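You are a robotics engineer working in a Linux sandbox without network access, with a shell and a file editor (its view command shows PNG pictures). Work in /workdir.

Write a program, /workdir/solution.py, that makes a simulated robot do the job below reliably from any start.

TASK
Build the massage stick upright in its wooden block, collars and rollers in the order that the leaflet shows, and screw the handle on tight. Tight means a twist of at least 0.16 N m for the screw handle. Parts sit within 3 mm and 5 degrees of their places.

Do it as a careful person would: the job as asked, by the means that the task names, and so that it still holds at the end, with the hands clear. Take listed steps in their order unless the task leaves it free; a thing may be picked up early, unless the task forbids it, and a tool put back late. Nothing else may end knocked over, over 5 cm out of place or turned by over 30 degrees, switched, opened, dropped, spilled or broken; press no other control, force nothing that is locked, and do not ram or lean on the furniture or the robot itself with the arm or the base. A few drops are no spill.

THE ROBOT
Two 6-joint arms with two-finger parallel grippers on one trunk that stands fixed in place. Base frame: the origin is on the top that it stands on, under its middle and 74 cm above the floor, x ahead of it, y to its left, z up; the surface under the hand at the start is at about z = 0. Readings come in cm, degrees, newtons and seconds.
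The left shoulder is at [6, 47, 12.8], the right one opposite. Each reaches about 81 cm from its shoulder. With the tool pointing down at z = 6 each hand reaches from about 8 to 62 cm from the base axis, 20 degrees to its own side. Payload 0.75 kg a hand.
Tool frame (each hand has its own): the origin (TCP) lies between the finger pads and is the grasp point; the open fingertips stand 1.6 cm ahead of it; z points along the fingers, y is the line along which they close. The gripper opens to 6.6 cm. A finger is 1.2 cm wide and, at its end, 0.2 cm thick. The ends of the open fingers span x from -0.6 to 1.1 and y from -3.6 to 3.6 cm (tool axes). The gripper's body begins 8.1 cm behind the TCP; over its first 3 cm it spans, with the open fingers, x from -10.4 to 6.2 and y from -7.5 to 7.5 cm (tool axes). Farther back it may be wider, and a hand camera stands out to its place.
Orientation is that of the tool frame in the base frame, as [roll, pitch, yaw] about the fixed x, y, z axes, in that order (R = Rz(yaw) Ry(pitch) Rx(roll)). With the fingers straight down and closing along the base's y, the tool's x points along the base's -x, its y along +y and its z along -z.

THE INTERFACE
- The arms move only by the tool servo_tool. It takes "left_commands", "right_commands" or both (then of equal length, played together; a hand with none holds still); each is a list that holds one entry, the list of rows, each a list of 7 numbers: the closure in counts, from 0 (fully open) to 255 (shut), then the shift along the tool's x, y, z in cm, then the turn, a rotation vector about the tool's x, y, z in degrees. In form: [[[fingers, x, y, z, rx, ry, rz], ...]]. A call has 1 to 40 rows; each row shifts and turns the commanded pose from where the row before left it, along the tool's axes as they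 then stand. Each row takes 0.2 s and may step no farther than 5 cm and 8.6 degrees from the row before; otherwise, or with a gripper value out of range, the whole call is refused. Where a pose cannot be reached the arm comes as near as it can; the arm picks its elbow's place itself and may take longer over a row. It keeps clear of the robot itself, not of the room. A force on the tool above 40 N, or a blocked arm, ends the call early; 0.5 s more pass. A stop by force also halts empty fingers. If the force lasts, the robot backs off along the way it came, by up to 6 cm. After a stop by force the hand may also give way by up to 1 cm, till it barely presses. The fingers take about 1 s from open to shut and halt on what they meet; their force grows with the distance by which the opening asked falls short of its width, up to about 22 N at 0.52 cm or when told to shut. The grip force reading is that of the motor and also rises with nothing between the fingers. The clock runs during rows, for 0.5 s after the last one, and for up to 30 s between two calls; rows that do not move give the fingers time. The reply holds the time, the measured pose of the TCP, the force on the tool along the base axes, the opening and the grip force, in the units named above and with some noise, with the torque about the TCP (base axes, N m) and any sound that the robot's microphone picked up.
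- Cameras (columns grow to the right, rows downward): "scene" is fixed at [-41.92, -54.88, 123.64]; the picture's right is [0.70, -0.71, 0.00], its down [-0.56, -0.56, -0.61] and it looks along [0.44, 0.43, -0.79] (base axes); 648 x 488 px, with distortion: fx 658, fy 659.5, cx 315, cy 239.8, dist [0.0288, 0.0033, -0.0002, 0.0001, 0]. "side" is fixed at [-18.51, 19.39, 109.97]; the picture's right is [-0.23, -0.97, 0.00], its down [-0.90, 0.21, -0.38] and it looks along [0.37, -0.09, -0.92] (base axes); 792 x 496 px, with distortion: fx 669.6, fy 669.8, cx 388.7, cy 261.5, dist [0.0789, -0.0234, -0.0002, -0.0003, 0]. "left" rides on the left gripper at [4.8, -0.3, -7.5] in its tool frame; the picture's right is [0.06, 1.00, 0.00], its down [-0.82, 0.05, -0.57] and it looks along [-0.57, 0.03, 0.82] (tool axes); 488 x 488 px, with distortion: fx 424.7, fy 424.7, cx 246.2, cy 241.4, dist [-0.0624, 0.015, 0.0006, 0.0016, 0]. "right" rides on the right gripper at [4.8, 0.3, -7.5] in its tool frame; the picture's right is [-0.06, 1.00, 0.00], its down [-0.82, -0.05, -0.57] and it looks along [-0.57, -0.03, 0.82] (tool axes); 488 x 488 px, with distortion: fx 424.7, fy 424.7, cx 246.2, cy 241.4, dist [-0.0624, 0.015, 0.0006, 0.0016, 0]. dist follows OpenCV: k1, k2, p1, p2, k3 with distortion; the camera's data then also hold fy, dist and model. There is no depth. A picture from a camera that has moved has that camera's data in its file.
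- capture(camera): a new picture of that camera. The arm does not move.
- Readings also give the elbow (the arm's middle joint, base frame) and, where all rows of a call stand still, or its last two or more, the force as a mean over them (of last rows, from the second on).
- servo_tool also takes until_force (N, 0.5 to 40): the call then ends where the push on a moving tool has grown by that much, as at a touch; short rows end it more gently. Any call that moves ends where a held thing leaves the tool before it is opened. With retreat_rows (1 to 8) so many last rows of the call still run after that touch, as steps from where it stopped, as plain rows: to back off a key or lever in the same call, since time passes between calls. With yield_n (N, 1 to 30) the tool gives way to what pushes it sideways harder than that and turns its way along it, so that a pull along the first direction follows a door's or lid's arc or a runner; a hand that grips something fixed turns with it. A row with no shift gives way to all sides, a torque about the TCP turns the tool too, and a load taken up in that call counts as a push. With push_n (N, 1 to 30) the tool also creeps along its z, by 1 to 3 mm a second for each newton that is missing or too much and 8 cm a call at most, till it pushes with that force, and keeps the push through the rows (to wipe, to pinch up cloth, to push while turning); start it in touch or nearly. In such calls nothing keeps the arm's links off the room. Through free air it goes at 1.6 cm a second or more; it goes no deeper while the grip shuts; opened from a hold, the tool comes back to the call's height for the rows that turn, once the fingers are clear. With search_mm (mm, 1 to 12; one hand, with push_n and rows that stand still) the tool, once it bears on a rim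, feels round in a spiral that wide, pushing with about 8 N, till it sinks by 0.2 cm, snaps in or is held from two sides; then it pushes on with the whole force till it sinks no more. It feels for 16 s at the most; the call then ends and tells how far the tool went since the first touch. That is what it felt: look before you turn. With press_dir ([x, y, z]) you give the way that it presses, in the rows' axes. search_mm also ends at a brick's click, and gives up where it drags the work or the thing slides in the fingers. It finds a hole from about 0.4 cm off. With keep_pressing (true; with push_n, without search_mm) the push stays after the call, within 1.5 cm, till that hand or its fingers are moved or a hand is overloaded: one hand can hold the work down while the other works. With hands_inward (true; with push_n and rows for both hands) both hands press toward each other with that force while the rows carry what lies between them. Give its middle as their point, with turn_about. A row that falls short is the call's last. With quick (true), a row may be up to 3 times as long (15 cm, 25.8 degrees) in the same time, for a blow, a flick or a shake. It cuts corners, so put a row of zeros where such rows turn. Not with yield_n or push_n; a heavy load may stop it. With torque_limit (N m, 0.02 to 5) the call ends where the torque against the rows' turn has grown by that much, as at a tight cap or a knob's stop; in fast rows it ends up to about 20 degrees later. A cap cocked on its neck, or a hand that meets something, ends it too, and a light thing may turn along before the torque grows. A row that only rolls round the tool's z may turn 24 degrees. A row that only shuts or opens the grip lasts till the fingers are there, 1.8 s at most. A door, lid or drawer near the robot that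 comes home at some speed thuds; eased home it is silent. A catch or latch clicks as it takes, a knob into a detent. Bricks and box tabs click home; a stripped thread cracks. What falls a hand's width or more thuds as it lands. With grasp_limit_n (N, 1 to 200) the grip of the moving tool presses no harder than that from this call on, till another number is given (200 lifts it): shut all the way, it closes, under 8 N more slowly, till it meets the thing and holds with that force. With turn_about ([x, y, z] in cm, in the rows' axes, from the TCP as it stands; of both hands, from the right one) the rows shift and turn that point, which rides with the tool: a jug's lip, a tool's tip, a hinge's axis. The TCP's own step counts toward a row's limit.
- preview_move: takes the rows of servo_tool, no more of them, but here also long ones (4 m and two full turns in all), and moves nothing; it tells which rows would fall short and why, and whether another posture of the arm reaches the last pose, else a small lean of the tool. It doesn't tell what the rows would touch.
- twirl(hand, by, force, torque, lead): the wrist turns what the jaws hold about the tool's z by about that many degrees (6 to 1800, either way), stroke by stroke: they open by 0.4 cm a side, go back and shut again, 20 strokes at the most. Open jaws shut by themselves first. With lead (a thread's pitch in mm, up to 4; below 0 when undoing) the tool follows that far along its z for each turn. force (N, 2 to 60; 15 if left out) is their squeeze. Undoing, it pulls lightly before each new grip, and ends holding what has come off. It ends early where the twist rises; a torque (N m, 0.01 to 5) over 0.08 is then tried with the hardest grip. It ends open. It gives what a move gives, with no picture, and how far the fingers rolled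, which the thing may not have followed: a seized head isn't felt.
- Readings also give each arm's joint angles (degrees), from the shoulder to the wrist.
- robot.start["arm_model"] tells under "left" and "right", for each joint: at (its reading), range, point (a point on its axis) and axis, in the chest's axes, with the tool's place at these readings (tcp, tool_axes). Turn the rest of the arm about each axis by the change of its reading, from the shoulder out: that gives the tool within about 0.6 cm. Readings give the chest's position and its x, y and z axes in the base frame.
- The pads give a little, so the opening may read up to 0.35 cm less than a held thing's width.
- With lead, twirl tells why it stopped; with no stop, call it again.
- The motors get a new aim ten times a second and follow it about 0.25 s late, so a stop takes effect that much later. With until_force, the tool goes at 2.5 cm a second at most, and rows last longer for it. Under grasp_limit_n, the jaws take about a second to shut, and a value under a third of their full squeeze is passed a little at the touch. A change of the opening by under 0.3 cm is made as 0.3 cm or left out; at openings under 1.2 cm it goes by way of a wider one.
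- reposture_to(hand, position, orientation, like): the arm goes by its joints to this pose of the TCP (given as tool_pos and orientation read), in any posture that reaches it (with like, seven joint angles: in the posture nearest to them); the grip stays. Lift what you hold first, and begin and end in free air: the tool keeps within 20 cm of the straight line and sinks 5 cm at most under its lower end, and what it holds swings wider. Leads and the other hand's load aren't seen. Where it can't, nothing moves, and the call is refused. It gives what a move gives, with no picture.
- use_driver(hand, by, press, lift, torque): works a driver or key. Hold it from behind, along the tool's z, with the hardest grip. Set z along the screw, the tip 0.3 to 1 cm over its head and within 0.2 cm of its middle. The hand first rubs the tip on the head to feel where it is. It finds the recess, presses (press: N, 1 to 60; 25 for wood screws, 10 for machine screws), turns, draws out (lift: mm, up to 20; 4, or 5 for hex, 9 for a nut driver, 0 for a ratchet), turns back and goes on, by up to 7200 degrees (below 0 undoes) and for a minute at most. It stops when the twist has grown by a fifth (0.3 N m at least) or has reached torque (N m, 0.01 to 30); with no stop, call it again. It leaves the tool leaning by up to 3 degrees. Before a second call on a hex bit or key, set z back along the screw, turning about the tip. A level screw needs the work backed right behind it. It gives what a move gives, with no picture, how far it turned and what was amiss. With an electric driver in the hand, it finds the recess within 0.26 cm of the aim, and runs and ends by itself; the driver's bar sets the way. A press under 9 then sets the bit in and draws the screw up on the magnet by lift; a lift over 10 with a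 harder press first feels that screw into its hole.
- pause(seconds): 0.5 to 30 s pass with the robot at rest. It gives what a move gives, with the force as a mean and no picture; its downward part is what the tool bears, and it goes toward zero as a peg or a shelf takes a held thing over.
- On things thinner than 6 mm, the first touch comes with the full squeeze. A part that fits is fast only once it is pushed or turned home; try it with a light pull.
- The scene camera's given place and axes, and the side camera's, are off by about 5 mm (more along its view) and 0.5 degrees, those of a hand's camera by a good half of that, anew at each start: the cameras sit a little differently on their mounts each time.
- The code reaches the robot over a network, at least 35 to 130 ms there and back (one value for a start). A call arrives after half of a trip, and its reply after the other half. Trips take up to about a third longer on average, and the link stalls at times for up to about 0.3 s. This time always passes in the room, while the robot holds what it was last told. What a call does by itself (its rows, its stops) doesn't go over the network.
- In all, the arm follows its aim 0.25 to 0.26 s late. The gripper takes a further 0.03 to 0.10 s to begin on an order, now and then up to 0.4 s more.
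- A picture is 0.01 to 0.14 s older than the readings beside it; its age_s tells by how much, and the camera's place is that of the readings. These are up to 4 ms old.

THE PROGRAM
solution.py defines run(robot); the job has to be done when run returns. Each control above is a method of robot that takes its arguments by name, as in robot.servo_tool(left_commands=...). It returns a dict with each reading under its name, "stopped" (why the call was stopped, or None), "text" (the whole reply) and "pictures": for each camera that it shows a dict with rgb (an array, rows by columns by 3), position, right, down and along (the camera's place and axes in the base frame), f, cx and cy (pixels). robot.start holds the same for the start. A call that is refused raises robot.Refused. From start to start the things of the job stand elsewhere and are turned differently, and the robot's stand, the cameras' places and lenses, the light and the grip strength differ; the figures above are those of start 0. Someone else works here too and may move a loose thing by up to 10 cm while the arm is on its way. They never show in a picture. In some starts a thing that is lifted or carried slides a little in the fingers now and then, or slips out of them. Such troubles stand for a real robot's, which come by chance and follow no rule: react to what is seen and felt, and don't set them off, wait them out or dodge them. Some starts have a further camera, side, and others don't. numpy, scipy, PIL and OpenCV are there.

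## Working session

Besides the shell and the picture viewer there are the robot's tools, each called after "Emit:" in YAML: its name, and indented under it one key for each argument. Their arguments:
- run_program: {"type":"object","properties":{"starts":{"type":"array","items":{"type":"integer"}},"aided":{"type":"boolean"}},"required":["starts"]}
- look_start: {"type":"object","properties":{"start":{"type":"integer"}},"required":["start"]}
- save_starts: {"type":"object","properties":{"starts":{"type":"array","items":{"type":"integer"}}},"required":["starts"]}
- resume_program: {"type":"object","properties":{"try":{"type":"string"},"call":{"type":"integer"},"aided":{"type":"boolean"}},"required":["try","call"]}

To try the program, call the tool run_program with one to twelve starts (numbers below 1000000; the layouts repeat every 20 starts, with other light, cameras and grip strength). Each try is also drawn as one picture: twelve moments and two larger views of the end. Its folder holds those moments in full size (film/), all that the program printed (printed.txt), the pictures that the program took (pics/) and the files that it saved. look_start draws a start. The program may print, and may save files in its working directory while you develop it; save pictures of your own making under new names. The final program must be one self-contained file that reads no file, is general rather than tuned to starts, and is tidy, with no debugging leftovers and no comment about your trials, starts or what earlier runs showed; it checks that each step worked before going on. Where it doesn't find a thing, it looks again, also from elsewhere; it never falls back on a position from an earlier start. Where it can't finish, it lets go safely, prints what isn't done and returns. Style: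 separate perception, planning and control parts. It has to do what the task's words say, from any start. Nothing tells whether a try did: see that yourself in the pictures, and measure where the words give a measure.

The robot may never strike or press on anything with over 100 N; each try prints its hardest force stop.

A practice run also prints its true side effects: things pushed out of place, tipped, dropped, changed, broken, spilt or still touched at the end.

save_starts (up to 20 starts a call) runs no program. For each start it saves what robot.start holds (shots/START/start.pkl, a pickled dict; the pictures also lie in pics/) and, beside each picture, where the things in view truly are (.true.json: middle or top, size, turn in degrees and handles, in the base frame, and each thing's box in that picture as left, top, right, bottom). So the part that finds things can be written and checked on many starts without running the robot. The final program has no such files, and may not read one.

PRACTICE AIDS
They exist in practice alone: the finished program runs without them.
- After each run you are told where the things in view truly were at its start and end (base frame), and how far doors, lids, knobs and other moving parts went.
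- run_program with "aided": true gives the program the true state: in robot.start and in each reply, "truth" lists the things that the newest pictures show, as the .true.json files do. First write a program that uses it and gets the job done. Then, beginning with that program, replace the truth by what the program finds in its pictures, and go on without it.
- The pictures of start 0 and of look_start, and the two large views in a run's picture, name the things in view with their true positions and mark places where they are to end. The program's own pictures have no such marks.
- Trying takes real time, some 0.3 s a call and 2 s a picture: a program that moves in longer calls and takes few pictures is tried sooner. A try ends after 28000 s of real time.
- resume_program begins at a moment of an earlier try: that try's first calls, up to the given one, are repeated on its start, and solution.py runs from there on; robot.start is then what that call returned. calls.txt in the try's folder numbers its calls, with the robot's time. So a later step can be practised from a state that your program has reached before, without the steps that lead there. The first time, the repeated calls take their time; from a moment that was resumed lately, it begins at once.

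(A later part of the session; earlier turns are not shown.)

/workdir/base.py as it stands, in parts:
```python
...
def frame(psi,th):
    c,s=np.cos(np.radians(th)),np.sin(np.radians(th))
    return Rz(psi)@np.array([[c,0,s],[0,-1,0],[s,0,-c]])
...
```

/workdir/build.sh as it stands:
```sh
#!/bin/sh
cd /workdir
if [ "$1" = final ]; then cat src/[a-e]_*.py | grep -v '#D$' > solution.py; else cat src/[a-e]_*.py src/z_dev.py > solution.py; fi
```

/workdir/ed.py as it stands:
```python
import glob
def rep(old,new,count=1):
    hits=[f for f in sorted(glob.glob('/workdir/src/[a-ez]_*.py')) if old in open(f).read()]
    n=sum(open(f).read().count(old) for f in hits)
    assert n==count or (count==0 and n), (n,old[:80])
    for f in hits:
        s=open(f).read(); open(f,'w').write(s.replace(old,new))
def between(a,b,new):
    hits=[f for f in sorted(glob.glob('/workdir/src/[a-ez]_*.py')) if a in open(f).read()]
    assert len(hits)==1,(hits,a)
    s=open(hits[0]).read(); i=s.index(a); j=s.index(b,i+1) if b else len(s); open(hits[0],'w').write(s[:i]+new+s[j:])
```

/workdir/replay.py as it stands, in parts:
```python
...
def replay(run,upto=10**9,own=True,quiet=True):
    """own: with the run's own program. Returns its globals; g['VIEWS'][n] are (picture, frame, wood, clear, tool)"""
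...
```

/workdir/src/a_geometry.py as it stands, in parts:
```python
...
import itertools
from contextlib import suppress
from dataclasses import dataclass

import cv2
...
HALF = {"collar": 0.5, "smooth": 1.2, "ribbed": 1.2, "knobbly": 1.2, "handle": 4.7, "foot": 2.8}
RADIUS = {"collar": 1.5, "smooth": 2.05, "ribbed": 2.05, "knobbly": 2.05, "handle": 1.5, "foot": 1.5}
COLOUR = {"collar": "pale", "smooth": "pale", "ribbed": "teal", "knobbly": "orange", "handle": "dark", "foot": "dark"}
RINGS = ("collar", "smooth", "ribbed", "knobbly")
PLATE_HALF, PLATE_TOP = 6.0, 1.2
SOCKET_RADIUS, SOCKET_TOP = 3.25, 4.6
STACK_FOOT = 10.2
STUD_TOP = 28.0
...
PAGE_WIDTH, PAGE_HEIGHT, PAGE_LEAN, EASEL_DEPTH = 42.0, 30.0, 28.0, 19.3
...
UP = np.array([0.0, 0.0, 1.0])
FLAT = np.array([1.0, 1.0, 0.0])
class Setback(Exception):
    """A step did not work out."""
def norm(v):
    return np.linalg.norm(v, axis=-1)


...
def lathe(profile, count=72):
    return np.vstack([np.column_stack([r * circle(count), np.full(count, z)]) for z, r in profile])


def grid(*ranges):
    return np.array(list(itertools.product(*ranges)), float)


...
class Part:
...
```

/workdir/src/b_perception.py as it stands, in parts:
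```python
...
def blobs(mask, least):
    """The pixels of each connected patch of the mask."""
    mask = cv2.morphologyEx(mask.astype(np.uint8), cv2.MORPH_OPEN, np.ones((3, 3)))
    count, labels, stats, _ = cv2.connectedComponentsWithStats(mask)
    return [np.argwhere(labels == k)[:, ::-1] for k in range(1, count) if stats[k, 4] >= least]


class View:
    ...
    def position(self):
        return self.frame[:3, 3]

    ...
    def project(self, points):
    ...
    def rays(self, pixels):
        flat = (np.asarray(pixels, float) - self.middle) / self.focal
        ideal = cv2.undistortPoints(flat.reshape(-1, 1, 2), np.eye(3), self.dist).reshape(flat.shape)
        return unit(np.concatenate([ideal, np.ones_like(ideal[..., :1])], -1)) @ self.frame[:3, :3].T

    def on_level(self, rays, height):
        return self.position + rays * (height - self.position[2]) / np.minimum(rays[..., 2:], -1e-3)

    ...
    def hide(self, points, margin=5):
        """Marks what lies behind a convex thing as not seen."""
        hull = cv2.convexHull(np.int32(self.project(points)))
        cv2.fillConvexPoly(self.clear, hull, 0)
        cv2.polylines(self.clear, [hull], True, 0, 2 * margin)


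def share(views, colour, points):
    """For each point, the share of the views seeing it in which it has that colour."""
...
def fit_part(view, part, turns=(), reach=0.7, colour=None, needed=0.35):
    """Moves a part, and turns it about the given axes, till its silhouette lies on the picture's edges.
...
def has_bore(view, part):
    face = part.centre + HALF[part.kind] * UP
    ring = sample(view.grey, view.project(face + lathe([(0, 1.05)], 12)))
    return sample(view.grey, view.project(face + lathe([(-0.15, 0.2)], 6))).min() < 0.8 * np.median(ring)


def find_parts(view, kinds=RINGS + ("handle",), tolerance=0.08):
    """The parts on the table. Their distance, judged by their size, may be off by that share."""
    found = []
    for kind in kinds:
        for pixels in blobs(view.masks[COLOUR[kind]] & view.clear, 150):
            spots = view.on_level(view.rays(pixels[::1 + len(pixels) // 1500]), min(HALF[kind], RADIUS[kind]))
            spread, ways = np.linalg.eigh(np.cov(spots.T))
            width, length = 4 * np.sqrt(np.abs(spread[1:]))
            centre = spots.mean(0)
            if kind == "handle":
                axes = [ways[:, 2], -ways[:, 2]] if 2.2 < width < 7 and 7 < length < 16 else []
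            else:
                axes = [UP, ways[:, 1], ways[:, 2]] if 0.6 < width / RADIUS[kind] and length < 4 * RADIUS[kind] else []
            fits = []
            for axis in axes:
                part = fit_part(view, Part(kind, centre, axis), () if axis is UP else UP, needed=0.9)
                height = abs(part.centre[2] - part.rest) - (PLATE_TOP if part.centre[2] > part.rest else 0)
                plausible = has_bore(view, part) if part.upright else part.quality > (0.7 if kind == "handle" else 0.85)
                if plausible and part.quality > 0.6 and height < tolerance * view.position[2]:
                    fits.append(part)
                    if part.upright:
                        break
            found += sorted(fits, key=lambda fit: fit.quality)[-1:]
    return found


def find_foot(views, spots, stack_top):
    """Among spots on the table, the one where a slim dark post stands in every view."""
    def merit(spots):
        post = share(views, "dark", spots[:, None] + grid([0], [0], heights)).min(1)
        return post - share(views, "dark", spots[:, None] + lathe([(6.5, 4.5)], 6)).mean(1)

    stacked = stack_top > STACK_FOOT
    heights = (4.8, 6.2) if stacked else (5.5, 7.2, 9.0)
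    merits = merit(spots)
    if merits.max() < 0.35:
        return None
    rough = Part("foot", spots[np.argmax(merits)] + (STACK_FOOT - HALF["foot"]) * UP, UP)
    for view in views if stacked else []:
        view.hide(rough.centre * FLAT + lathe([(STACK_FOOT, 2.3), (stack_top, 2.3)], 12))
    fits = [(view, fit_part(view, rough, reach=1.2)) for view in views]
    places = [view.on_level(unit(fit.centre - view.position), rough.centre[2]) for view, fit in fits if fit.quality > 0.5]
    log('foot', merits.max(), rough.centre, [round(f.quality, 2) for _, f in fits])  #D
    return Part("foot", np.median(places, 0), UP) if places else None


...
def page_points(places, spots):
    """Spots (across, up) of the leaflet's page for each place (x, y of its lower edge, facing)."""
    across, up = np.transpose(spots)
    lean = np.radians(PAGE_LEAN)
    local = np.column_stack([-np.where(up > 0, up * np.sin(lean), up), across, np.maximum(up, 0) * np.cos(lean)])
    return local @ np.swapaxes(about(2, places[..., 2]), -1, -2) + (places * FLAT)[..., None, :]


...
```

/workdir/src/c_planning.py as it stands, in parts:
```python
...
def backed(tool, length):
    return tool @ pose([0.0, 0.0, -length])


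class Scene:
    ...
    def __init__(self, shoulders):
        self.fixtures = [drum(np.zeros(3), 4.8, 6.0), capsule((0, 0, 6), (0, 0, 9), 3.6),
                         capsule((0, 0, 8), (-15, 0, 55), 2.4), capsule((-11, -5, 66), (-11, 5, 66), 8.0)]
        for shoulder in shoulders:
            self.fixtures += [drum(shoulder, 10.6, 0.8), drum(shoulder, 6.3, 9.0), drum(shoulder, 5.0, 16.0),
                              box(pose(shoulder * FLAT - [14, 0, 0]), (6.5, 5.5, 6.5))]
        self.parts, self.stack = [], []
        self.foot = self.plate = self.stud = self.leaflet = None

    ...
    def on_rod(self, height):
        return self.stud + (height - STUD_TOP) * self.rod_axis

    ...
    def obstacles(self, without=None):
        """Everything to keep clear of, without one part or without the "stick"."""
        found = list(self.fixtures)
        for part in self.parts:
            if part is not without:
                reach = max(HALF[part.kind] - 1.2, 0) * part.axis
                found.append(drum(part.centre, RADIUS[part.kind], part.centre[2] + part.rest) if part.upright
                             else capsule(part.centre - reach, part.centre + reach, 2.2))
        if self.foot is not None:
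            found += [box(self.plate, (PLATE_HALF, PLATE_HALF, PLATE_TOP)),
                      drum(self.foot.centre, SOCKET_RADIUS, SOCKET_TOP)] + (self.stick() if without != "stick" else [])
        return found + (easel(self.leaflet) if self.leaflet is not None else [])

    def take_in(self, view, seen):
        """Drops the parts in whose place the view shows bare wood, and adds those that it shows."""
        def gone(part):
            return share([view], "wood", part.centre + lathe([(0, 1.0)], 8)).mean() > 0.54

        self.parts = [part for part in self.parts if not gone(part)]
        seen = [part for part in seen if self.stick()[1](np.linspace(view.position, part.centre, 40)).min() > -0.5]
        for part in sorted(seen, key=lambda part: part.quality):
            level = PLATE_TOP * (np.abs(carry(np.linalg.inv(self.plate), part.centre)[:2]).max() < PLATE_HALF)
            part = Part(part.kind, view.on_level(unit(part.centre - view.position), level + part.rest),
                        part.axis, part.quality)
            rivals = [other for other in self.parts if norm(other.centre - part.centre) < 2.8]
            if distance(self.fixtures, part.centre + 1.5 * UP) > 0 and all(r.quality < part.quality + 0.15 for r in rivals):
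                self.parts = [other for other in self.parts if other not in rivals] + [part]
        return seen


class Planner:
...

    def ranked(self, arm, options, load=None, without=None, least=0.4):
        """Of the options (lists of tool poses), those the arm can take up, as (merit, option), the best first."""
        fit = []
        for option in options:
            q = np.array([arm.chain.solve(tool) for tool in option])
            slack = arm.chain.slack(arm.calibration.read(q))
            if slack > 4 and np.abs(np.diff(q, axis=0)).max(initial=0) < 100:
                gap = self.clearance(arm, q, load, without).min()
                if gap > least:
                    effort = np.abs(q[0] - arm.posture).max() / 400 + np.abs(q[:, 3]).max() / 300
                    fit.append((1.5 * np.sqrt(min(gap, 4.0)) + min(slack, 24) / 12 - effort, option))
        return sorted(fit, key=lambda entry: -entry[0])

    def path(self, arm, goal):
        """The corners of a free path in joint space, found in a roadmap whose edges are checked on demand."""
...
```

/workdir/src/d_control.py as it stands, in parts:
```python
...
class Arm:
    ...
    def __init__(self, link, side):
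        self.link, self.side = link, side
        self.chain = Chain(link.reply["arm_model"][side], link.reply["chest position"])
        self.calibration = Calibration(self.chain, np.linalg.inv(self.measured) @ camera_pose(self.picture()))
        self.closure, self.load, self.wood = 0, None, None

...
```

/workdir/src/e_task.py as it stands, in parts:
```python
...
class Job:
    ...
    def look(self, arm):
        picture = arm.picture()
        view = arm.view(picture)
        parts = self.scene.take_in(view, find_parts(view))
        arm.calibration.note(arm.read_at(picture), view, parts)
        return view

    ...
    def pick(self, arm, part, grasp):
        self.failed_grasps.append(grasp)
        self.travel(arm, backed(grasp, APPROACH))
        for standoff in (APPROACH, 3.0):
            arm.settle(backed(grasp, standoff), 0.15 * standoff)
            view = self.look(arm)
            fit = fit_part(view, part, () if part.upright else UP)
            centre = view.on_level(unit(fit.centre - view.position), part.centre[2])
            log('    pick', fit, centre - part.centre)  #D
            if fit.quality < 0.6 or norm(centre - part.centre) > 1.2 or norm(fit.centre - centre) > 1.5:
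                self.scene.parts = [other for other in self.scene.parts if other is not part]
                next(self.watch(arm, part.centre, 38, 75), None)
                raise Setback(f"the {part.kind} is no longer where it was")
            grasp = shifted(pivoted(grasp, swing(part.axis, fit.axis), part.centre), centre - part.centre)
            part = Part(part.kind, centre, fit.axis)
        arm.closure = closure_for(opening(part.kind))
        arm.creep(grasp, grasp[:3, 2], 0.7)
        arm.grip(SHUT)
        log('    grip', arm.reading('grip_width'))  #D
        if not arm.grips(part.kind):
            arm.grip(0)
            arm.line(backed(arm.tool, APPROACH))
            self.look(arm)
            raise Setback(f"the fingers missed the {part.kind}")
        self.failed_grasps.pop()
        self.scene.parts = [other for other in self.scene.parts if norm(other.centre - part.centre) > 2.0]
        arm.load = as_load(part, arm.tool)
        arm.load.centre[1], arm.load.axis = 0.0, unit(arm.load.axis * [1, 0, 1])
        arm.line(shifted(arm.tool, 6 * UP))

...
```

View /workdir/tmp/a.png

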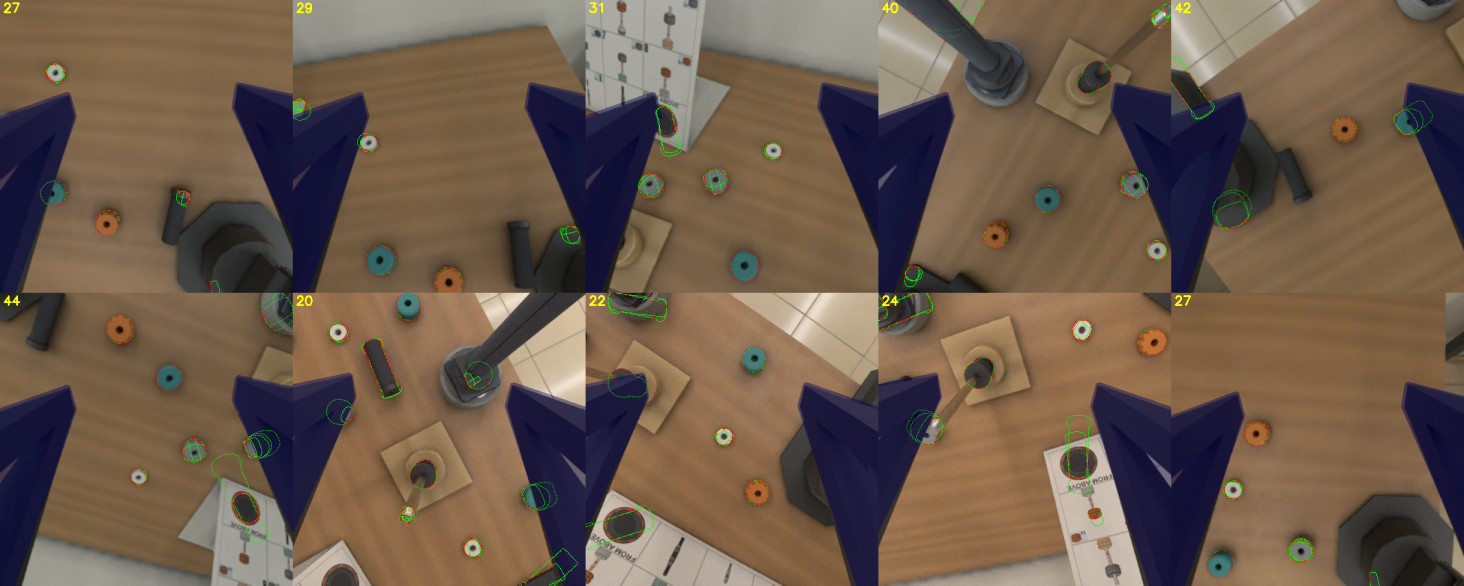

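```bash
cd /workdir && cat > tmp/e3.py <<'EOF'
import sys; sys.path.insert(0,'/workdir')
from ed import *
rep('''        hull = cv2.convexHull(np.int32(self.project(points)))
        cv2.fillConvexPoly(self.clear, hull, 0)
        cv2.polylines(self.clear, [hull], True, 0, 2 * margin)
''','''        points = points[(points - self.position) @ self.frame[:3, 2] > -2.0]
        if len(points):
            hull = cv2.convexHull(np.int32(self.project(points)))
            cv2.fillConvexPoly(self.clear, hull, 0)
            cv2.polylines(self.clear, [hull], True, 0, 2 * margin)

    def without(self, things):
        view = copy(self)
        view.clear = self.clear.copy()
        for points in things:
            view.hide(points, 1)
        return view
''')
rep("from contextlib import suppress\n","from contextlib import suppress\nfrom copy import copy\n")
rep('''    for view in views if stacked else []:
        view.hide(rough.centre * FLAT + lathe([(STACK_FOOT, 2.3), (stack_top, 2.3)], 12))
    fits = [(view, fit_part(view, rough, reach=1.2)) for view in views]
''','''    cover = [rough.centre * FLAT + lathe([(STACK_FOOT, 2.3), (stack_top, 2.3)], 12)] if stacked else []
    fits = [(view, fit_part(view.without(cover), rough, reach=1.2)) for view in views]
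''')
between('def find_parts(','def find_foot','''def guesses(kind, spots):
    """How parts of that kind may lie in a patch of their colour: for each part, the ways to try."""
    spread, ways = np.linalg.eigh(np.cov(spots.T))
    width, length = 4 * np.sqrt(np.abs(spread[1:])) / RADIUS[kind]
    centre, across, along = spots.mean(0), ways[:, 1], ways[:, 2]
    if kind == "handle":
        shifts, axes = (0,) if 1.4 < width < 4.7 and 4.6 < length < 11 else (), (along, -along)
    else:
        shifts, axes = () if width < 0.6 or length > 6 else (0,) if length < 3.4 else (-1, 1), (UP, across, along)
    return [[Part(kind, centre + shift * RADIUS[kind] * along, axis) for axis in axes] for shift in shifts]


def find_parts(view, kinds=RINGS + ("handle",), tolerance=0.08):
    """The parts on the table. Their distance, judged by their size, may be off by that share."""
    def best_fit(ways):
        fits = []
        for guess in ways:
            part = fit_part(view, guess, () if guess.upright else UP, needed=0.9)
            height = abs(part.centre[2] - part.rest) - (PLATE_TOP if part.centre[2] > part.rest else 0)
            plausible = has_bore(view, part) if part.upright else part.quality > (0.7 if part.kind == "handle" else 0.85)
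            if plausible and part.quality > 0.6 and height < tolerance * view.position[2]:
                if part.upright:
                    return [part]
                fits.append(part)
        return sorted(fits, key=lambda fit: fit.quality)[-1:]

    found = []
    for kind in kinds:
        for pixels in blobs(view.masks[COLOUR[kind]] & view.clear, 150):
            spots = view.on_level(view.rays(pixels[::1 + len(pixels) // 1500]), min(HALF[kind], RADIUS[kind]))
            found += [part for ways in guesses(kind, spots) for part in best_fit(ways)]
    return found


''')
rep('''        self.parts, self.stack = [], []
''','''        self.bases = [lathe([(0, 4.8), (5, 4.8), (9, 3.6)], 16)]
        self.bases += [shoulder * FLAT + lathe(profile, 16) for shoulder in shoulders
                       for profile in ([(0, 10.6), (0.8, 10.6)], [(0, 6.3), (9, 6.3), (16, 5)])]
        self.parts, self.stack = [], []
''')
rep('''    def take_in(self, view, seen):
''','''    def screen(self, view):
        """The view without the robot's bases, the stick and the leaflet."""
        stick = [np.vstack([self.on_rod(z) + lathe([(0, radius)], 12) for z in heights]) for radius, heights in
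                 ((1.9, (SOCKET_TOP, STACK_FOOT)), (2.3, (STACK_FOOT, self.stack_top)), (1.1, (STACK_FOOT, STUD_TOP)))]
        return view.without(self.bases + stick + [page_points(self.leaflet, grid((-0.5, 0.5), (0, 1)) * [PAGE_WIDTH, PAGE_HEIGHT])])

    def take_in(self, view):
''')
between("        seen = [part for part in seen if self.stick()","        for part in sorted(seen","        seen = find_parts(self.screen(view))\n")
rep("take_in(view, find_parts(view))","take_in(view)",2)
EOF
python3 tmp/e3.py && ./build.sh && cat > tmp/u4.py <<'EOF'
import sys; sys.path.insert(0,'.')
from replay import *
for s in sys.argv[1:]:
    g=replay(f'016_start{s}',44,False); print(s,g['REC'][0]['chest axes'][0],g['REC'][0]['chest position'],[(p.kind,p.centre.round(1).tolist(),round(p.quality,2)) for p in g['JOB'].scene.parts])
EOF
python3 tmp/u4.py 20 31 25
```

```text
20 [1.0, 0.0, 0.0] [-0.0, -0.01, 12.81] [('collar', [-5.1, 20.2, 0.5], 1.0), ('smooth', [23.9, 5.4, 1.2], 1.0), ('ribbed', [0.1, 27.9, 1.2], 1.0), ('knobbly', [14.7, 31.4, 1.2], 1.0), ('handle', [13.5, -36.0, 1.6], 0.96), ('collar', [37.9, -13.8, 0.5], 0.92), ('smooth', [28.3, -5.5, 1.2], 1.0), ('ribbed', [16.6, -14.5, 1.2], 1.0), ('knobbly', [11.8, -24.3, 1.2], 1.0)]
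31 [1.0, 0.0, 0.0] [-0.0, -0.01, 12.8] [('knobbly', [18.2, 36.6, 1.2], 1.0), ('ribbed', [-0.8, 23.3, 1.2], 0.88), ('collar', [13.1, 26.1, 0.5], 0.92), ('smooth', [5.9, -30.6, 1.2], 1.0), ('ribbed', [2.9, -16.5, 1.2], 1.0), ('handle', [12.1, -9.0, 1.6], 0.99), ('collar', [15.9, -18.6, 0.5], 1.0), ('smooth', [21.9, -5.8, 1.2], 1.0), ('knobbly', [25.7, -22.7, 1.2], 1.0)]
25 [1.0, -0.0004, 0.0] [-0.0, 0.0, 12.81] [('collar', [24.3, 39.8, 0.5], 1.0), ('ribbed', [1.2, 24.4, 1.2], 1.0), ('smooth', [26.0, 7.8, 1.2], 1.0), ('knobbly', [22.9, 21.1, 1.2], 1.0), ('ribbed', [17.9, -1.8, 1.2], 0.89), ('handle', [10.3, -33.2, 1.6], 0.81), ('collar', [19.7, -13.1, 0.5], 1.0), ('smooth', [9.5, -12.2, 1.2], 1.0), ('knobbly', [9.6, -25.9, 1.2], 1.0)]
```

```bash
cd /workdir && cat > tmp/e4.py <<'EOF'
import sys; sys.path.insert(0,'/workdir')
from ed import *
rep("            if part is not without:\n","            if not isinstance(without, Part) or norm(part.centre - without.centre) > 1.5:\n")
rep('''            part = Part(part.kind, centre, fit.axis)
''','''            part = Part(part.kind, centre, fit.axis)
            if not self.planner.ranked(arm, [[backed(grasp, 3.0), grasp]], without=part, least=0.0, spare=1.0):
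                raise Setback(f"there is no room to take the {part.kind} that way")
''')
rep("without=None, least=0.4):","without=None, least=0.4, spare=4.0):")
rep("if slack > 4 and","if slack > spare and")
EOF
python3 tmp/e4.py && ./build.sh
```

```text
(no output)
```

Emit:
run_program:
  starts: [20,21,22,24,25,27,29,30,31,33,36,37]
  aided: true

```text
start 20: the simulator could not run this start; take another

start 21: the simulator could not run this start; take another

start 22: the program ran to its end; ended at 1076 s after 669 calls; force stops 0; side effects: none; picture: runs/017_start22/film.png
truly, at the start (base frame, cm): end collar middle [29.8, -3.9, 0.5], turned -162.0 degrees; knobbly roller middle [-1.9, 31.0, 1.2], turned 47.0 degrees; smooth roller middle [12.5, -35.8, 1.2], turned -161.0 degrees; ribbed roller middle [12.1, 19.0, 1.2], turned 145.0 degrees; ribbed roller middle [24.9, -19.8, 1.2], turned -69.0 degrees; smooth roller middle [22.9, 22.1, 1.2], turned 166.0 degrees; knobbly roller middle [0.4, -21.2, 1.2], turned 110.0 degrees; end collar middle [23.4, 15.3, 0.5], turned 61.0 degrees; screw handle middle [14.1, -21.9, 1.7], turned 133.0 degrees; leaflet middle [42.6, 24.7, 13.3], turned -77.0 degrees
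truly, at the end (base frame, cm): end collar middle [13.5, 5.0, 10.7], turned 147.0 degrees; knobbly roller middle [13.5, 5.0, 12.4], turned 111.0 degrees; smooth roller middle [13.5, 4.9, 22.0], turned -21.0 degrees; ribbed roller middle [13.5, 5.0, 17.2], turned 79.0 degrees; ribbed roller middle [13.5, 4.9, 19.6], turned 178.0 degrees; smooth roller middle [13.5, 4.9, 14.8], turned 14.0 degrees; knobbly roller middle [13.6, 4.9, 24.4], turned 154.0 degrees; end collar middle [13.6, 4.9, 26.1], turned 20.0 degrees; screw handle middle [13.5, 4.9, 31.5], turned -65.0 degrees; leaflet middle [42.6, 24.7, 13.3], turned -77.0 degrees; handled rod middle [13.5, 4.9, 14.6], turned -122.0 degrees
[48] ORDER cksrrskch
[251] SETBACK the smooth did not go onto the rod
[266] SETBACK the smooth did not go onto the rod
[269] SETBACK the smooth does not sit well in the fingers
[409]    SEATED? [13.14  4.94 27.38] [([13.4, 5.0, 32.2], -42.0, 0)] [([13.4, 4.9, 14.6], -90.0, 0)]
[411]    GAP 2.02 [([13.4, 5.0, 32.2], -42.0, 0)] [([13.4, 4.9, 14.6], -90.0, 0)]
[412] SETBACK the handle did not go onto the stud
[436]    SEATED? [13.09  4.72 27.39] [([13.3, 4.7, 32.2], -33.0, 1)] [([13.4, 4.8, 14.6], -90.0, 0)]
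[438]    GAP 1.02 [([13.3, 4.7, 32.2], -33.0, 1)] [([13.4, 4.8, 14.6], -90.0, 0)]
[451] STROKE 159.08 91.08
[642] STOPPED stopped in row 20 (right hand): the torque grew by the amount asked; the commanded pose is now the measured one
[661] TURNED 2210.92 True
[667] GAP 0.17 [([13.5, 4.9, 31.5], -65.0, 0)] [([13.5, 4.9, 14.6], -122.0, 0)]
The stick is built and its handle is tight.
[669] END real 5318.99 cpu 229.52

start 24: the simulator could not run this start; take another

start 25: the simulator could not run this start; take another

start 27: the simulator could not run this start; take another

start 29: the program ran to its end; ended at 938 s after 547 calls; force stops 6, the hardest at 62 N; side effects: ms collar2 is still touched; ms knobbly1 is still touched; picture: runs/017_start29/film.png
truly, at the start (base frame, cm): end collar middle [7.2, 28.8, 0.5], turned 150.0 degrees; knobbly roller middle [-1.2, 30.5, 1.2], turned 170.0 degrees; smooth roller middle [22.9, -17.3, 1.2], turned 119.0 degrees; ribbed roller middle [18.9, 27.1, 1.2], turned 3.0 degrees; ribbed roller middle [25.4, 8.3, 1.2], turned -136.0 degrees; smooth roller middle [0.1, 23.5, 1.2], turned 141.0 degrees; knobbly roller middle [12.7, -8.1, 1.2], turned 58.0 degrees; end collar middle [9.8, 22.3, 0.5], turned -39.0 degrees; screw handle middle [24.3, -29.0, 1.7], turned 6.0 degrees; handled rod middle [13.5, 10.0, 14.6], turned -90.0 degrees; wooden block middle [13.5, 10.0, 2.3], turned -90.0 degrees; leaflet middle [47.1, 27.4, 13.3], turned -98.0 degrees
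truly, at the end (base frame, cm): end collar middle [13.2, 10.5, 10.8], turned -132.0 degrees; knobbly roller middle [13.1, 10.6, 12.5], turned -88.0 degrees; smooth roller middle [12.6, 11.0, 22.0], turned -79.0 degrees; ribbed roller middle [12.9, 10.8, 17.2], turned -126.0 degrees; ribbed roller middle [12.8, 10.9, 19.6], turned -80.0 degrees; smooth roller middle [13.0, 10.7, 14.9], turned 71.0 degrees; knobbly roller middle [12.5, 11.1, 24.4], turned -60.0 degrees; end collar middle [27.7, -1.1, 9.0], turned -8.0 degrees; screw handle middle [24.3, -29.0, 1.7], turned 6.0 degrees; handled rod middle [13.0, 10.7, 14.6], turned -89.0 degrees; wooden block middle [13.6, 10.2, 2.3], turned -88.0 degrees; leaflet middle [47.1, 27.4, 13.3], turned -98.0 degrees
joint 5 at its end (1 is at the shoulder); short by 1.7 cm and 5.0 degrees)
[536] SETBACK the block is not in sight
[537] STOPPED stopped in row 20 (right hand): the force on the tool passed its limit at 62 N (the readings are from after the stop); the commanded pose is now the measured one
[537] SETBACK the right arm was stopped: stopped in row 20 (right hand): the force on the tool passed its limit at 62 N (the readings are from after the stop); the commanded pose is now the measured o
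[539] STOPPED stopped in row 2 (right hand): the force on the tool passed its limit at 52 N (the readings are from after the stop); the commanded pose is now the measured one
[539] SETBACK the right arm was stopped: stopped in row 2 (right hand): the force on the tool passed its limit at 52 N (the readings are from after the stop); the commanded pose is now the measured on
[541] STOPPED stopped in row 2 (right hand): the force on the tool passed its limit at 50 N (the readings are from after the stop); the commanded pose is now the measured one
[541] SETBACK the right arm was stopped: stopped in row 2 (right hand): the force on the tool passed its limit at 50 N (the readings are from after the stop); the commanded pose is now the measured on
[543] STOPPED stopped in row 2 (right hand): the force on the tool passed its limit at 41 N (the readings are from after the stop); the commanded pose is now the measured one
[543] SETBACK the right arm was stopped: stopped in row 2 (right hand): the force on the tool passed its limit at 41 N (the readings are from after the stop); the commanded pose is now the measured on
[545] STOPPED stopped in row 2 (right hand): the force on the tool passed its limit at 46 N (the readings are from after the stop); the commanded pose is now the measured one
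[545] SETBACK the right arm was stopped: stopped in row 2 (right hand): the force on the tool passed its limit at 46 N (the readings are from after the stop); the commanded pose is now the measured on
Not done: the right arm was stopped: stopped in row 2 (right hand): the force on the tool passed its limit at 46 N (the readings are from after the stop); the commanded pose is now the measured one. On the rod: collar, knobbly, smooth, ribbed, ribbed, smooth, knobbly. The handle is not tight.
[547] STOPPED stopped in row 2 (right hand): the force on the tool passed its limit at 43 N (the readings are from after the stop); the commanded pose is now the measured one
[547] END real 3188.83 cpu 261.50

start 30: the program ran to its end; ended at 989 s after 586 calls; force stops 0; side effects: none; picture: runs/017_start30/film.png
truly, at the start (base frame, cm): end collar middle [18.8, -33.3, 0.5], turned 89.0 degrees; knobbly roller middle [5.6, 22.5, 1.2], turned -121.0 degrees; smooth roller middle [24.1, 8.6, 1.2], turned 16.0 degrees; ribbed roller middle [8.8, 30.4, 1.2], turned 60.0 degrees; ribbed roller middle [15.7, 16.6, 1.2], turned -144.0 degrees; smooth roller middle [20.9, 29.1, 1.2], turned -16.0 degrees; knobbly roller middle [11.1, -27.7, 1.2], turned -9.0 degrees; end collar middle [-1.6, 29.6, 0.5], turned -175.0 degrees; screw handle middle [22.9, -24.5, 1.7], turned -32.0 degrees; leaflet middle [43.4, 27.0, 13.3], turned -94.0 degrees
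truly, at the end (base frame, cm): end collar middle [13.5, 0.2, 10.7], turned 44.0 degrees; knobbly roller middle [13.5, 0.2, 24.4], turned -36.0 degrees; smooth roller middle [13.4, 0.2, 22.0], turned -24.0 degrees; ribbed roller middle [13.4, 0.2, 19.6], turned -86.0 degrees; ribbed roller middle [13.5, 0.2, 17.2], turned 147.0 degrees; smooth roller middle [13.5, 0.2, 14.8], turned 166.0 degrees; knobbly roller middle [13.5, 0.2, 12.4], turned 29.0 degrees; end collar middle [13.4, 0.2, 26.1], turned -16.0 degrees; screw handle middle [13.4, 0.2, 31.5], turned -69.0 degrees; leaflet middle [43.4, 27.0, 13.3], turned -94.0 degrees
[44] ORDER cksrrskch
[50] SETBACK the collar is no longer where it was
[358]    SEATED? [13.4  -0.06 27.48] [([13.5, 0.0, 32.2], -118.0, 0)] [([13.5, 0.0, 14.6], -90.0, 0)]
[360]    GAP 1.15 [([13.5, -0.1, 32.2], -118.0, 0)] [([13.4, 0.0, 14.6], -90.0, 0)]
[362] SETBACK the handle did not go onto the stud
[384]    SEATED? [13.44 -0.11 27.43] [([13.4, -0.2, 32.2], -38.0, 0)] [([13.4, -0.1, 14.6], -91.0, 0)]
[386]    GAP 1.12 [([13.4, -0.2, 32.2], -38.0, 0)] [([13.4, -0.1, 14.6], -91.0, 0)]
[399] STROKE 170.08 90.08
[400] TEXT right hand out of reach, approached as far as the arm can: row 15 (row 15: the arm is stretched; short by 0.8 cm and 2.0 degrees)
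[401] TEXT right hand out of reach, approached as far as the arm can: row 2 (row 2: joint 5 at its end (1 is at the shoulder); short by 0.6 cm and 2.0 degrees)
[563] STOPPED stopped in row 11 (right hand): the torque grew by the amount asked; the commanded pose is now the measured one
[578] TURNED 2230.53 True
[584] GAP 0.27 [([13.4, 0.2, 31.5], -69.0, 0)] [([13.4, 0.2, 14.6], -122.0, 0)]
The stick is built and its handle is tight.
[586] END real 4759.83 cpu 207.65

start 31: the simulator could not run this start; take another

start 33: the simulator could not run this start; take another

start 36: the program ran to its end; ended at 1083 s after 642 calls; force stops 0; side effects: none; picture: runs/017_start36/film.png
truly, at the start (base frame, cm): end collar middle [30.4, -3.7, 0.5], turned 39.0 degrees; knobbly roller middle [18.1, 22.1, 1.2], turned 100.0 degrees; smooth roller middle [20.6, -32.5, 1.2], turned -42.0 degrees; ribbed roller middle [18.4, 44.1, 1.2], turned -131.0 degrees; ribbed roller middle [0.9, 16.9, 1.2], turned -43.0 degrees; smooth roller middle [5.5, 28.5, 1.2], turned 35.0 degrees; knobbly roller middle [6.5, -18.6, 1.2], turned -131.0 degrees; end collar middle [21.7, 33.7, 0.5], turned -49.0 degrees; screw handle middle [25.9, 6.3, 1.7], turned 49.0 degrees; handled rod middle [13.5, 10.0, 14.6], turned -90.0 degrees; wooden block middle [13.5, 10.0, 2.3], turned -90.0 degrees; leaflet middle [43.2, 34.4, 13.3], turned -89.0 degrees
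truly, at the end (base frame, cm): end collar middle [13.3, 9.4, 26.1], turned -1.0 degrees; knobbly roller middle [13.3, 9.3, 12.4], turned 95.0 degrees; smooth roller middle [13.3, 9.4, 22.0], turned 156.0 degrees; ribbed roller middle [13.3, 9.4, 19.6], turned -80.0 degrees; ribbed roller middle [13.3, 9.4, 17.2], turned -73.0 degrees; smooth roller middle [13.3, 9.4, 14.8], turned 85.0 degrees; knobbly roller middle [13.3, 9.4, 24.4], turned 78.0 degrees; end collar middle [13.3, 9.4, 10.7], turned 167.0 degrees; screw handle middle [13.3, 9.4, 31.5], turned 146.0 degrees; leaflet middle [43.2, 34.4, 13.3], turned -89.0 degrees; handled rod middle [13.3, 9.4, 14.6], turned -93.0 degrees
[48] ORDER cksrrskch
[295] SETBACK the smooth did not go onto the rod
[372] SETBACK the fingers missed the collar
[442]    SEATED? [12.98 10.01 27.43] [([13.6, 10.0, 32.2], 148.0, 0)] [([13.5, 10.0, 14.6], -91.0, 0)]
[444]    GAP 0.12 [([13.6, 10.0, 32.2], 148.0, 0)] [([13.5, 10.0, 14.6], -91.0, 0)]
[457] STROKE 6.78 -69.22
[626] STOPPED stopped in row 22 (left hand): the torque grew by the amount asked; the commanded pose is now the measured one
[634] TURNED 2157.62 True
[640] GAP 0.25 [([13.3, 9.4, 31.5], 146.0, 0)] [([13.3, 9.4, 14.6], -93.0, 0)]
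The stick is built and its handle is tight.
[642] END real 5116.14 cpu 229.85

start 37: the simulator could not run this start; take another
```

```bash
cd /workdir && wc -l src/*.py && cat src/a_geometry.py && cat build.sh
```

```text
  223 src/a_geometry.py
  451 src/b_perception.py
  320 src/c_planning.py
  156 src/d_control.py
  470 src/e_task.py
  213 src/p0.py
   51 src/z_dev.py
 1884 total
"""Threads the collars and rollers of a massage stick on its rod and screws the handle on tight.

Lengths are in cm, angles in degrees; a pose is a 4 x 4 matrix in the base frame.
"""
import itertools
from contextlib import suppress
from copy import copy
from dataclasses import dataclass

import cv2
import numpy as np
from scipy.optimize import least_squares
from scipy.sparse.csgraph import dijkstra
from scipy.spatial.transform import Rotation

# ======================================================================================
# The kit
# ======================================================================================

FLANGE = 1.8
# Each shape is a list of convex pieces, each piece a list of (distance along the axis from the
# middle, radius). A handle's axis points from its threaded mouth to its closed end; the "foot"
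# is as much of the rod's own handle as shows above the block.
PROFILES = {
    "collar": [[(-0.5, 1.42), (-0.42, 1.5), (0.42, 1.5), (0.5, 1.42)]],
    "smooth": [[(-1.2, 1.8), (-1.05, 1.93), (-0.6, 2.04), (0.6, 2.04), (1.05, 1.93), (1.2, 1.8)]],
    "ribbed": [[(-1.2, 1.8), (-0.9, 2.04), (0.9, 2.04), (1.2, 1.8)]],
    "knobbly": [[(-1.2, 1.75), (-0.65, 2.02), (0.65, 2.02), (1.2, 1.75)]],
    "handle": [[(-4.7, 1.7), (-4.6, FLANGE), (-3.95, FLANGE), (-3.85, 1.7)]] + [
        [(min(bulge + d, 4.7), 1.46 + 0.04 * np.cos(5 * d)) for d in (-0.7, -0.3, -0.15, 0, 0.15, 0.3, 0.7)]
        for bulge in np.arange(-2.93, 4.7, 1.25)],
    "foot": [[(2.8, 1.7), (2.7, FLANGE), (2.05, FLANGE), (1.95, 1.7)], [(1.95, 1.47), (-2.8, 1.47)]],
}
HALF = {"collar": 0.5, "smooth": 1.2, "ribbed": 1.2, "knobbly": 1.2, "handle": 4.7, "foot": 2.8}
RADIUS = {"collar": 1.5, "smooth": 2.05, "ribbed": 2.05, "knobbly": 2.05, "handle": 1.5, "foot": 1.5}
COLOUR = {"collar": "pale", "smooth": "pale", "ribbed": "teal", "knobbly": "orange", "handle": "dark", "foot": "dark"}
RINGS = ("collar", "smooth", "ribbed", "knobbly")
PLATE_HALF, PLATE_TOP = 6.0, 1.2
SOCKET_RADIUS, SOCKET_TOP = 3.25, 4.6
STACK_FOOT = 10.2
STUD_TOP = 28.0
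# The handle's mouth over the last collar when it is set on the stud and when it is home; the turn in between.
GAP_SEATED, GAP_HOME, THREAD = 0.9, 0.2, 2200.0
PAGE_WIDTH, PAGE_HEIGHT, PAGE_LEAN, EASEL_DEPTH = 42.0, 30.0, 28.0, 19.3
# The middles (across, up) of the leaflet's panels that add a roller, between those for the two collars.
ROLLER_PANELS = np.array([(10.0 * (panel % 4) - 15, 23.0 - 8.8 * (panel // 4)) for panel in range(2, 8)])
# The dark disc in the leaflet's last panel.
DISC, DISC_RADIUS = np.array([15.1, 5.0]), 3.5

# ======================================================================================
# Geometry
# ======================================================================================

UP = np.array([0.0, 0.0, 1.0])
FLAT = np.array([1.0, 1.0, 0.0])


class Setback(Exception):
    """A step did not work out."""


def norm(v):
    return np.linalg.norm(v, axis=-1)


def unit(v):
    return np.asarray(v, float) / np.maximum(norm(v), 1e-9)[..., None]


def heading(v):
    return np.degrees(np.arctan2(v[1], v[0]))


def towards(angle):
    return np.array([np.cos(np.radians(angle)), np.sin(np.radians(angle)), 0.0])


def about(axis, angle):
    """Rotations about the x (0), y (1) or z (2) axis."""
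    angle = np.radians(angle)
    i, j = (axis + 1) % 3, (axis + 2) % 3
    m = np.zeros(np.shape(angle) + (3, 3))
    m[..., axis, axis] = 1
    m[..., i, i] = m[..., j, j] = np.cos(angle)
    m[..., j, i], m[..., i, j] = np.sin(angle), -np.sin(angle)
    return m


def rotation(vector):
    return Rotation.from_rotvec(vector, degrees=True).as_matrix()


def rotation_vector(matrix):
    return Rotation.from_matrix(matrix).as_rotvec(degrees=True)


def swing(a, b):
    """The smallest rotation that takes direction a to direction b."""
    normal = np.cross(a, b)
    return rotation(unit(normal) * np.degrees(np.arctan2(norm(normal), np.dot(a, b))))


def basis(axis):
    """A rotation whose third column is the given axis."""
    x = unit(np.cross([0.0, 1.0, 0.0] if abs(axis[2]) > 0.7 else UP, axis))
    return np.column_stack([x, np.cross(axis, x), axis])


def pose(position, axes=np.eye(3)):
    m = np.zeros(np.shape(position)[:-1] + (4, 4))
    m[..., :3, :3], m[..., :3, 3], m[..., 3, 3] = axes, position, 1
    return m


def carry(frame, points):
    return np.asarray(points) @ frame[:3, :3].T + frame[:3, 3]


def shifted(frame, offset):
    return pose(offset) @ frame


def pivoted(frame, axes, centre):
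    return pose(centre - axes @ centre, axes) @ frame


def hand_axes(azimuth, tilt):
    """Fingers down, the camera's side facing azimuth, the fingertips swung that way by tilt."""
    return about(2, azimuth) @ about(1, -tilt) @ np.diag([1.0, -1.0, -1.0])


def circle(count):
    a = np.arange(count) * 2 * np.pi / count
    return np.column_stack([np.cos(a), np.sin(a)])


def lathe(profile, count=72):
    return np.vstack([np.column_stack([r * circle(count), np.full(count, z)]) for z, r in profile])


def grid(*ranges):
    return np.array(list(itertools.product(*ranges)), float)


@dataclass(eq=False)
class Part:
    kind: str
    centre: np.ndarray
    axis: np.ndarray
    quality: float = 1.0

    def moved(self, frame):
        return Part(self.kind, carry(frame, self.centre), frame[:3, :3] @ self.axis, self.quality)

    @property
    def mouth(self):
        return self.centre - HALF[self.kind] * self.axis

    @property
    def upright(self):
        return abs(self.axis[2]) > 0.7

    @property
    def rest(self):
        """The height of its middle over what it lies on."""
        return HALF[self.kind] if self.upright else RADIUS[self.kind] + 0.15 * (self.kind == "handle")


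class Chain:
    """An arm's kinematics. Joints: heading, lean, elbow, forearm roll, wrist pitch, wrist roll."""

    MOVING = [0, 1, 3, 4, 5, 6]

    def __init__(self, model, chest):
        points = np.array(model["point"] + [model["tcp"]]) + chest
        self.shoulder = points[1]
        self.upper, self.fore, self.hand = norm(np.diff(points[[1, 3, 5, 7]], axis=0))
        sense = np.sign(model["axis"][0][2])
        rise = points[3] - points[1]
        crook = np.degrees(np.arctan2(rise @ towards(sense * model["at"][0]), rise[2])) - model["at"][1]
        self.sense, self.zero = np.array([sense, 1, 1, sense, 1, sense]), np.array([0, crook, -crook, 0, 0, 0])
        self.low, self.high = np.array(model["range"])[self.MOVING].T + self.zero
        self.low[2], self.low[4] = 12.0, 6.0

    def joints(self, readings):
        return np.array(readings)[self.MOVING] * self.sense + self.zero

    def links(self, q):
        """Elbow, wrist, tool pose and joint axes, for one posture or many."""
        q = np.moveaxis(q, -1, 0)
        base = about(2, q[0])
        elbow = self.shoulder + self.upper * (base @ about(1, q[1]))[..., 2]
        fore = base @ about(1, q[1] + q[2]) @ about(2, q[3])
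        wrist = elbow + self.fore * fore[..., 2]
        tool = fore @ about(1, q[4]) @ about(2, q[5])
        axes = [base[..., 2], base[..., 1], base[..., 1], fore[..., 2], fore[..., 1], tool[..., 2]]
        return elbow, wrist, pose(wrist + self.hand * tool[..., 2], tool), np.stack(axes, -2)

    def tool(self, q):
        return self.links(q)[2]

    def load(self, q):
        """The rough moment of the arm's weight about each joint, in N m."""
        elbow, wrist, tool, axes = self.links(q)
        hand = 0.09 * tool[..., :3, :3] @ [-1.2, 0.0, 8.0]
        fore = hand + 0.13 * (wrist - elbow)
        upper = fore + 0.22 * (elbow - self.shoulder)
        return np.sum(np.cross(UP, np.stack([upper, upper, fore, hand, hand, hand], -2)) * axes, -1)

    def solve(self, tool):
        """The elbow-up posture for a tool pose; the arm is stretched where it is out of reach."""
        x, y, z = tool[:3, 3] - self.hand * tool[:3, 2] - self.shoulder
        cosine = (x * x + y * y + z * z - self.upper ** 2 - self.fore ** 2) / (2 * self.upper * self.fore)
        bend = np.arccos(np.clip(cosine, -1, 1))
        lean = np.arctan2(np.hypot(x, y), z) - np.arctan2(np.sin(bend), self.upper / self.fore + np.cos(bend))
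        arm = np.degrees([np.arctan2(y, x), lean, bend])
        m = (about(2, arm[0]) @ about(1, arm[1] + arm[2])).T @ tool[:3, :3]
        wrist = [np.arctan2(m[1, 2], m[0, 2]), np.arccos(np.clip(m[2, 2], -1, 1)), np.arctan2(m[2, 1], -m[2, 0])]
        return np.r_[arm, np.degrees(wrist)]

    def slack(self, q):
        """How far the nearest joint is from its end."""
        return np.minimum(q - self.low, self.high - q).min()
#!/bin/sh
cd /workdir
if [ "$1" = final ]; then cat src/[a-e]_*.py | grep -v '#D$' > solution.py; else cat src/[a-e]_*.py src/z_dev.py > solution.py; fi
```

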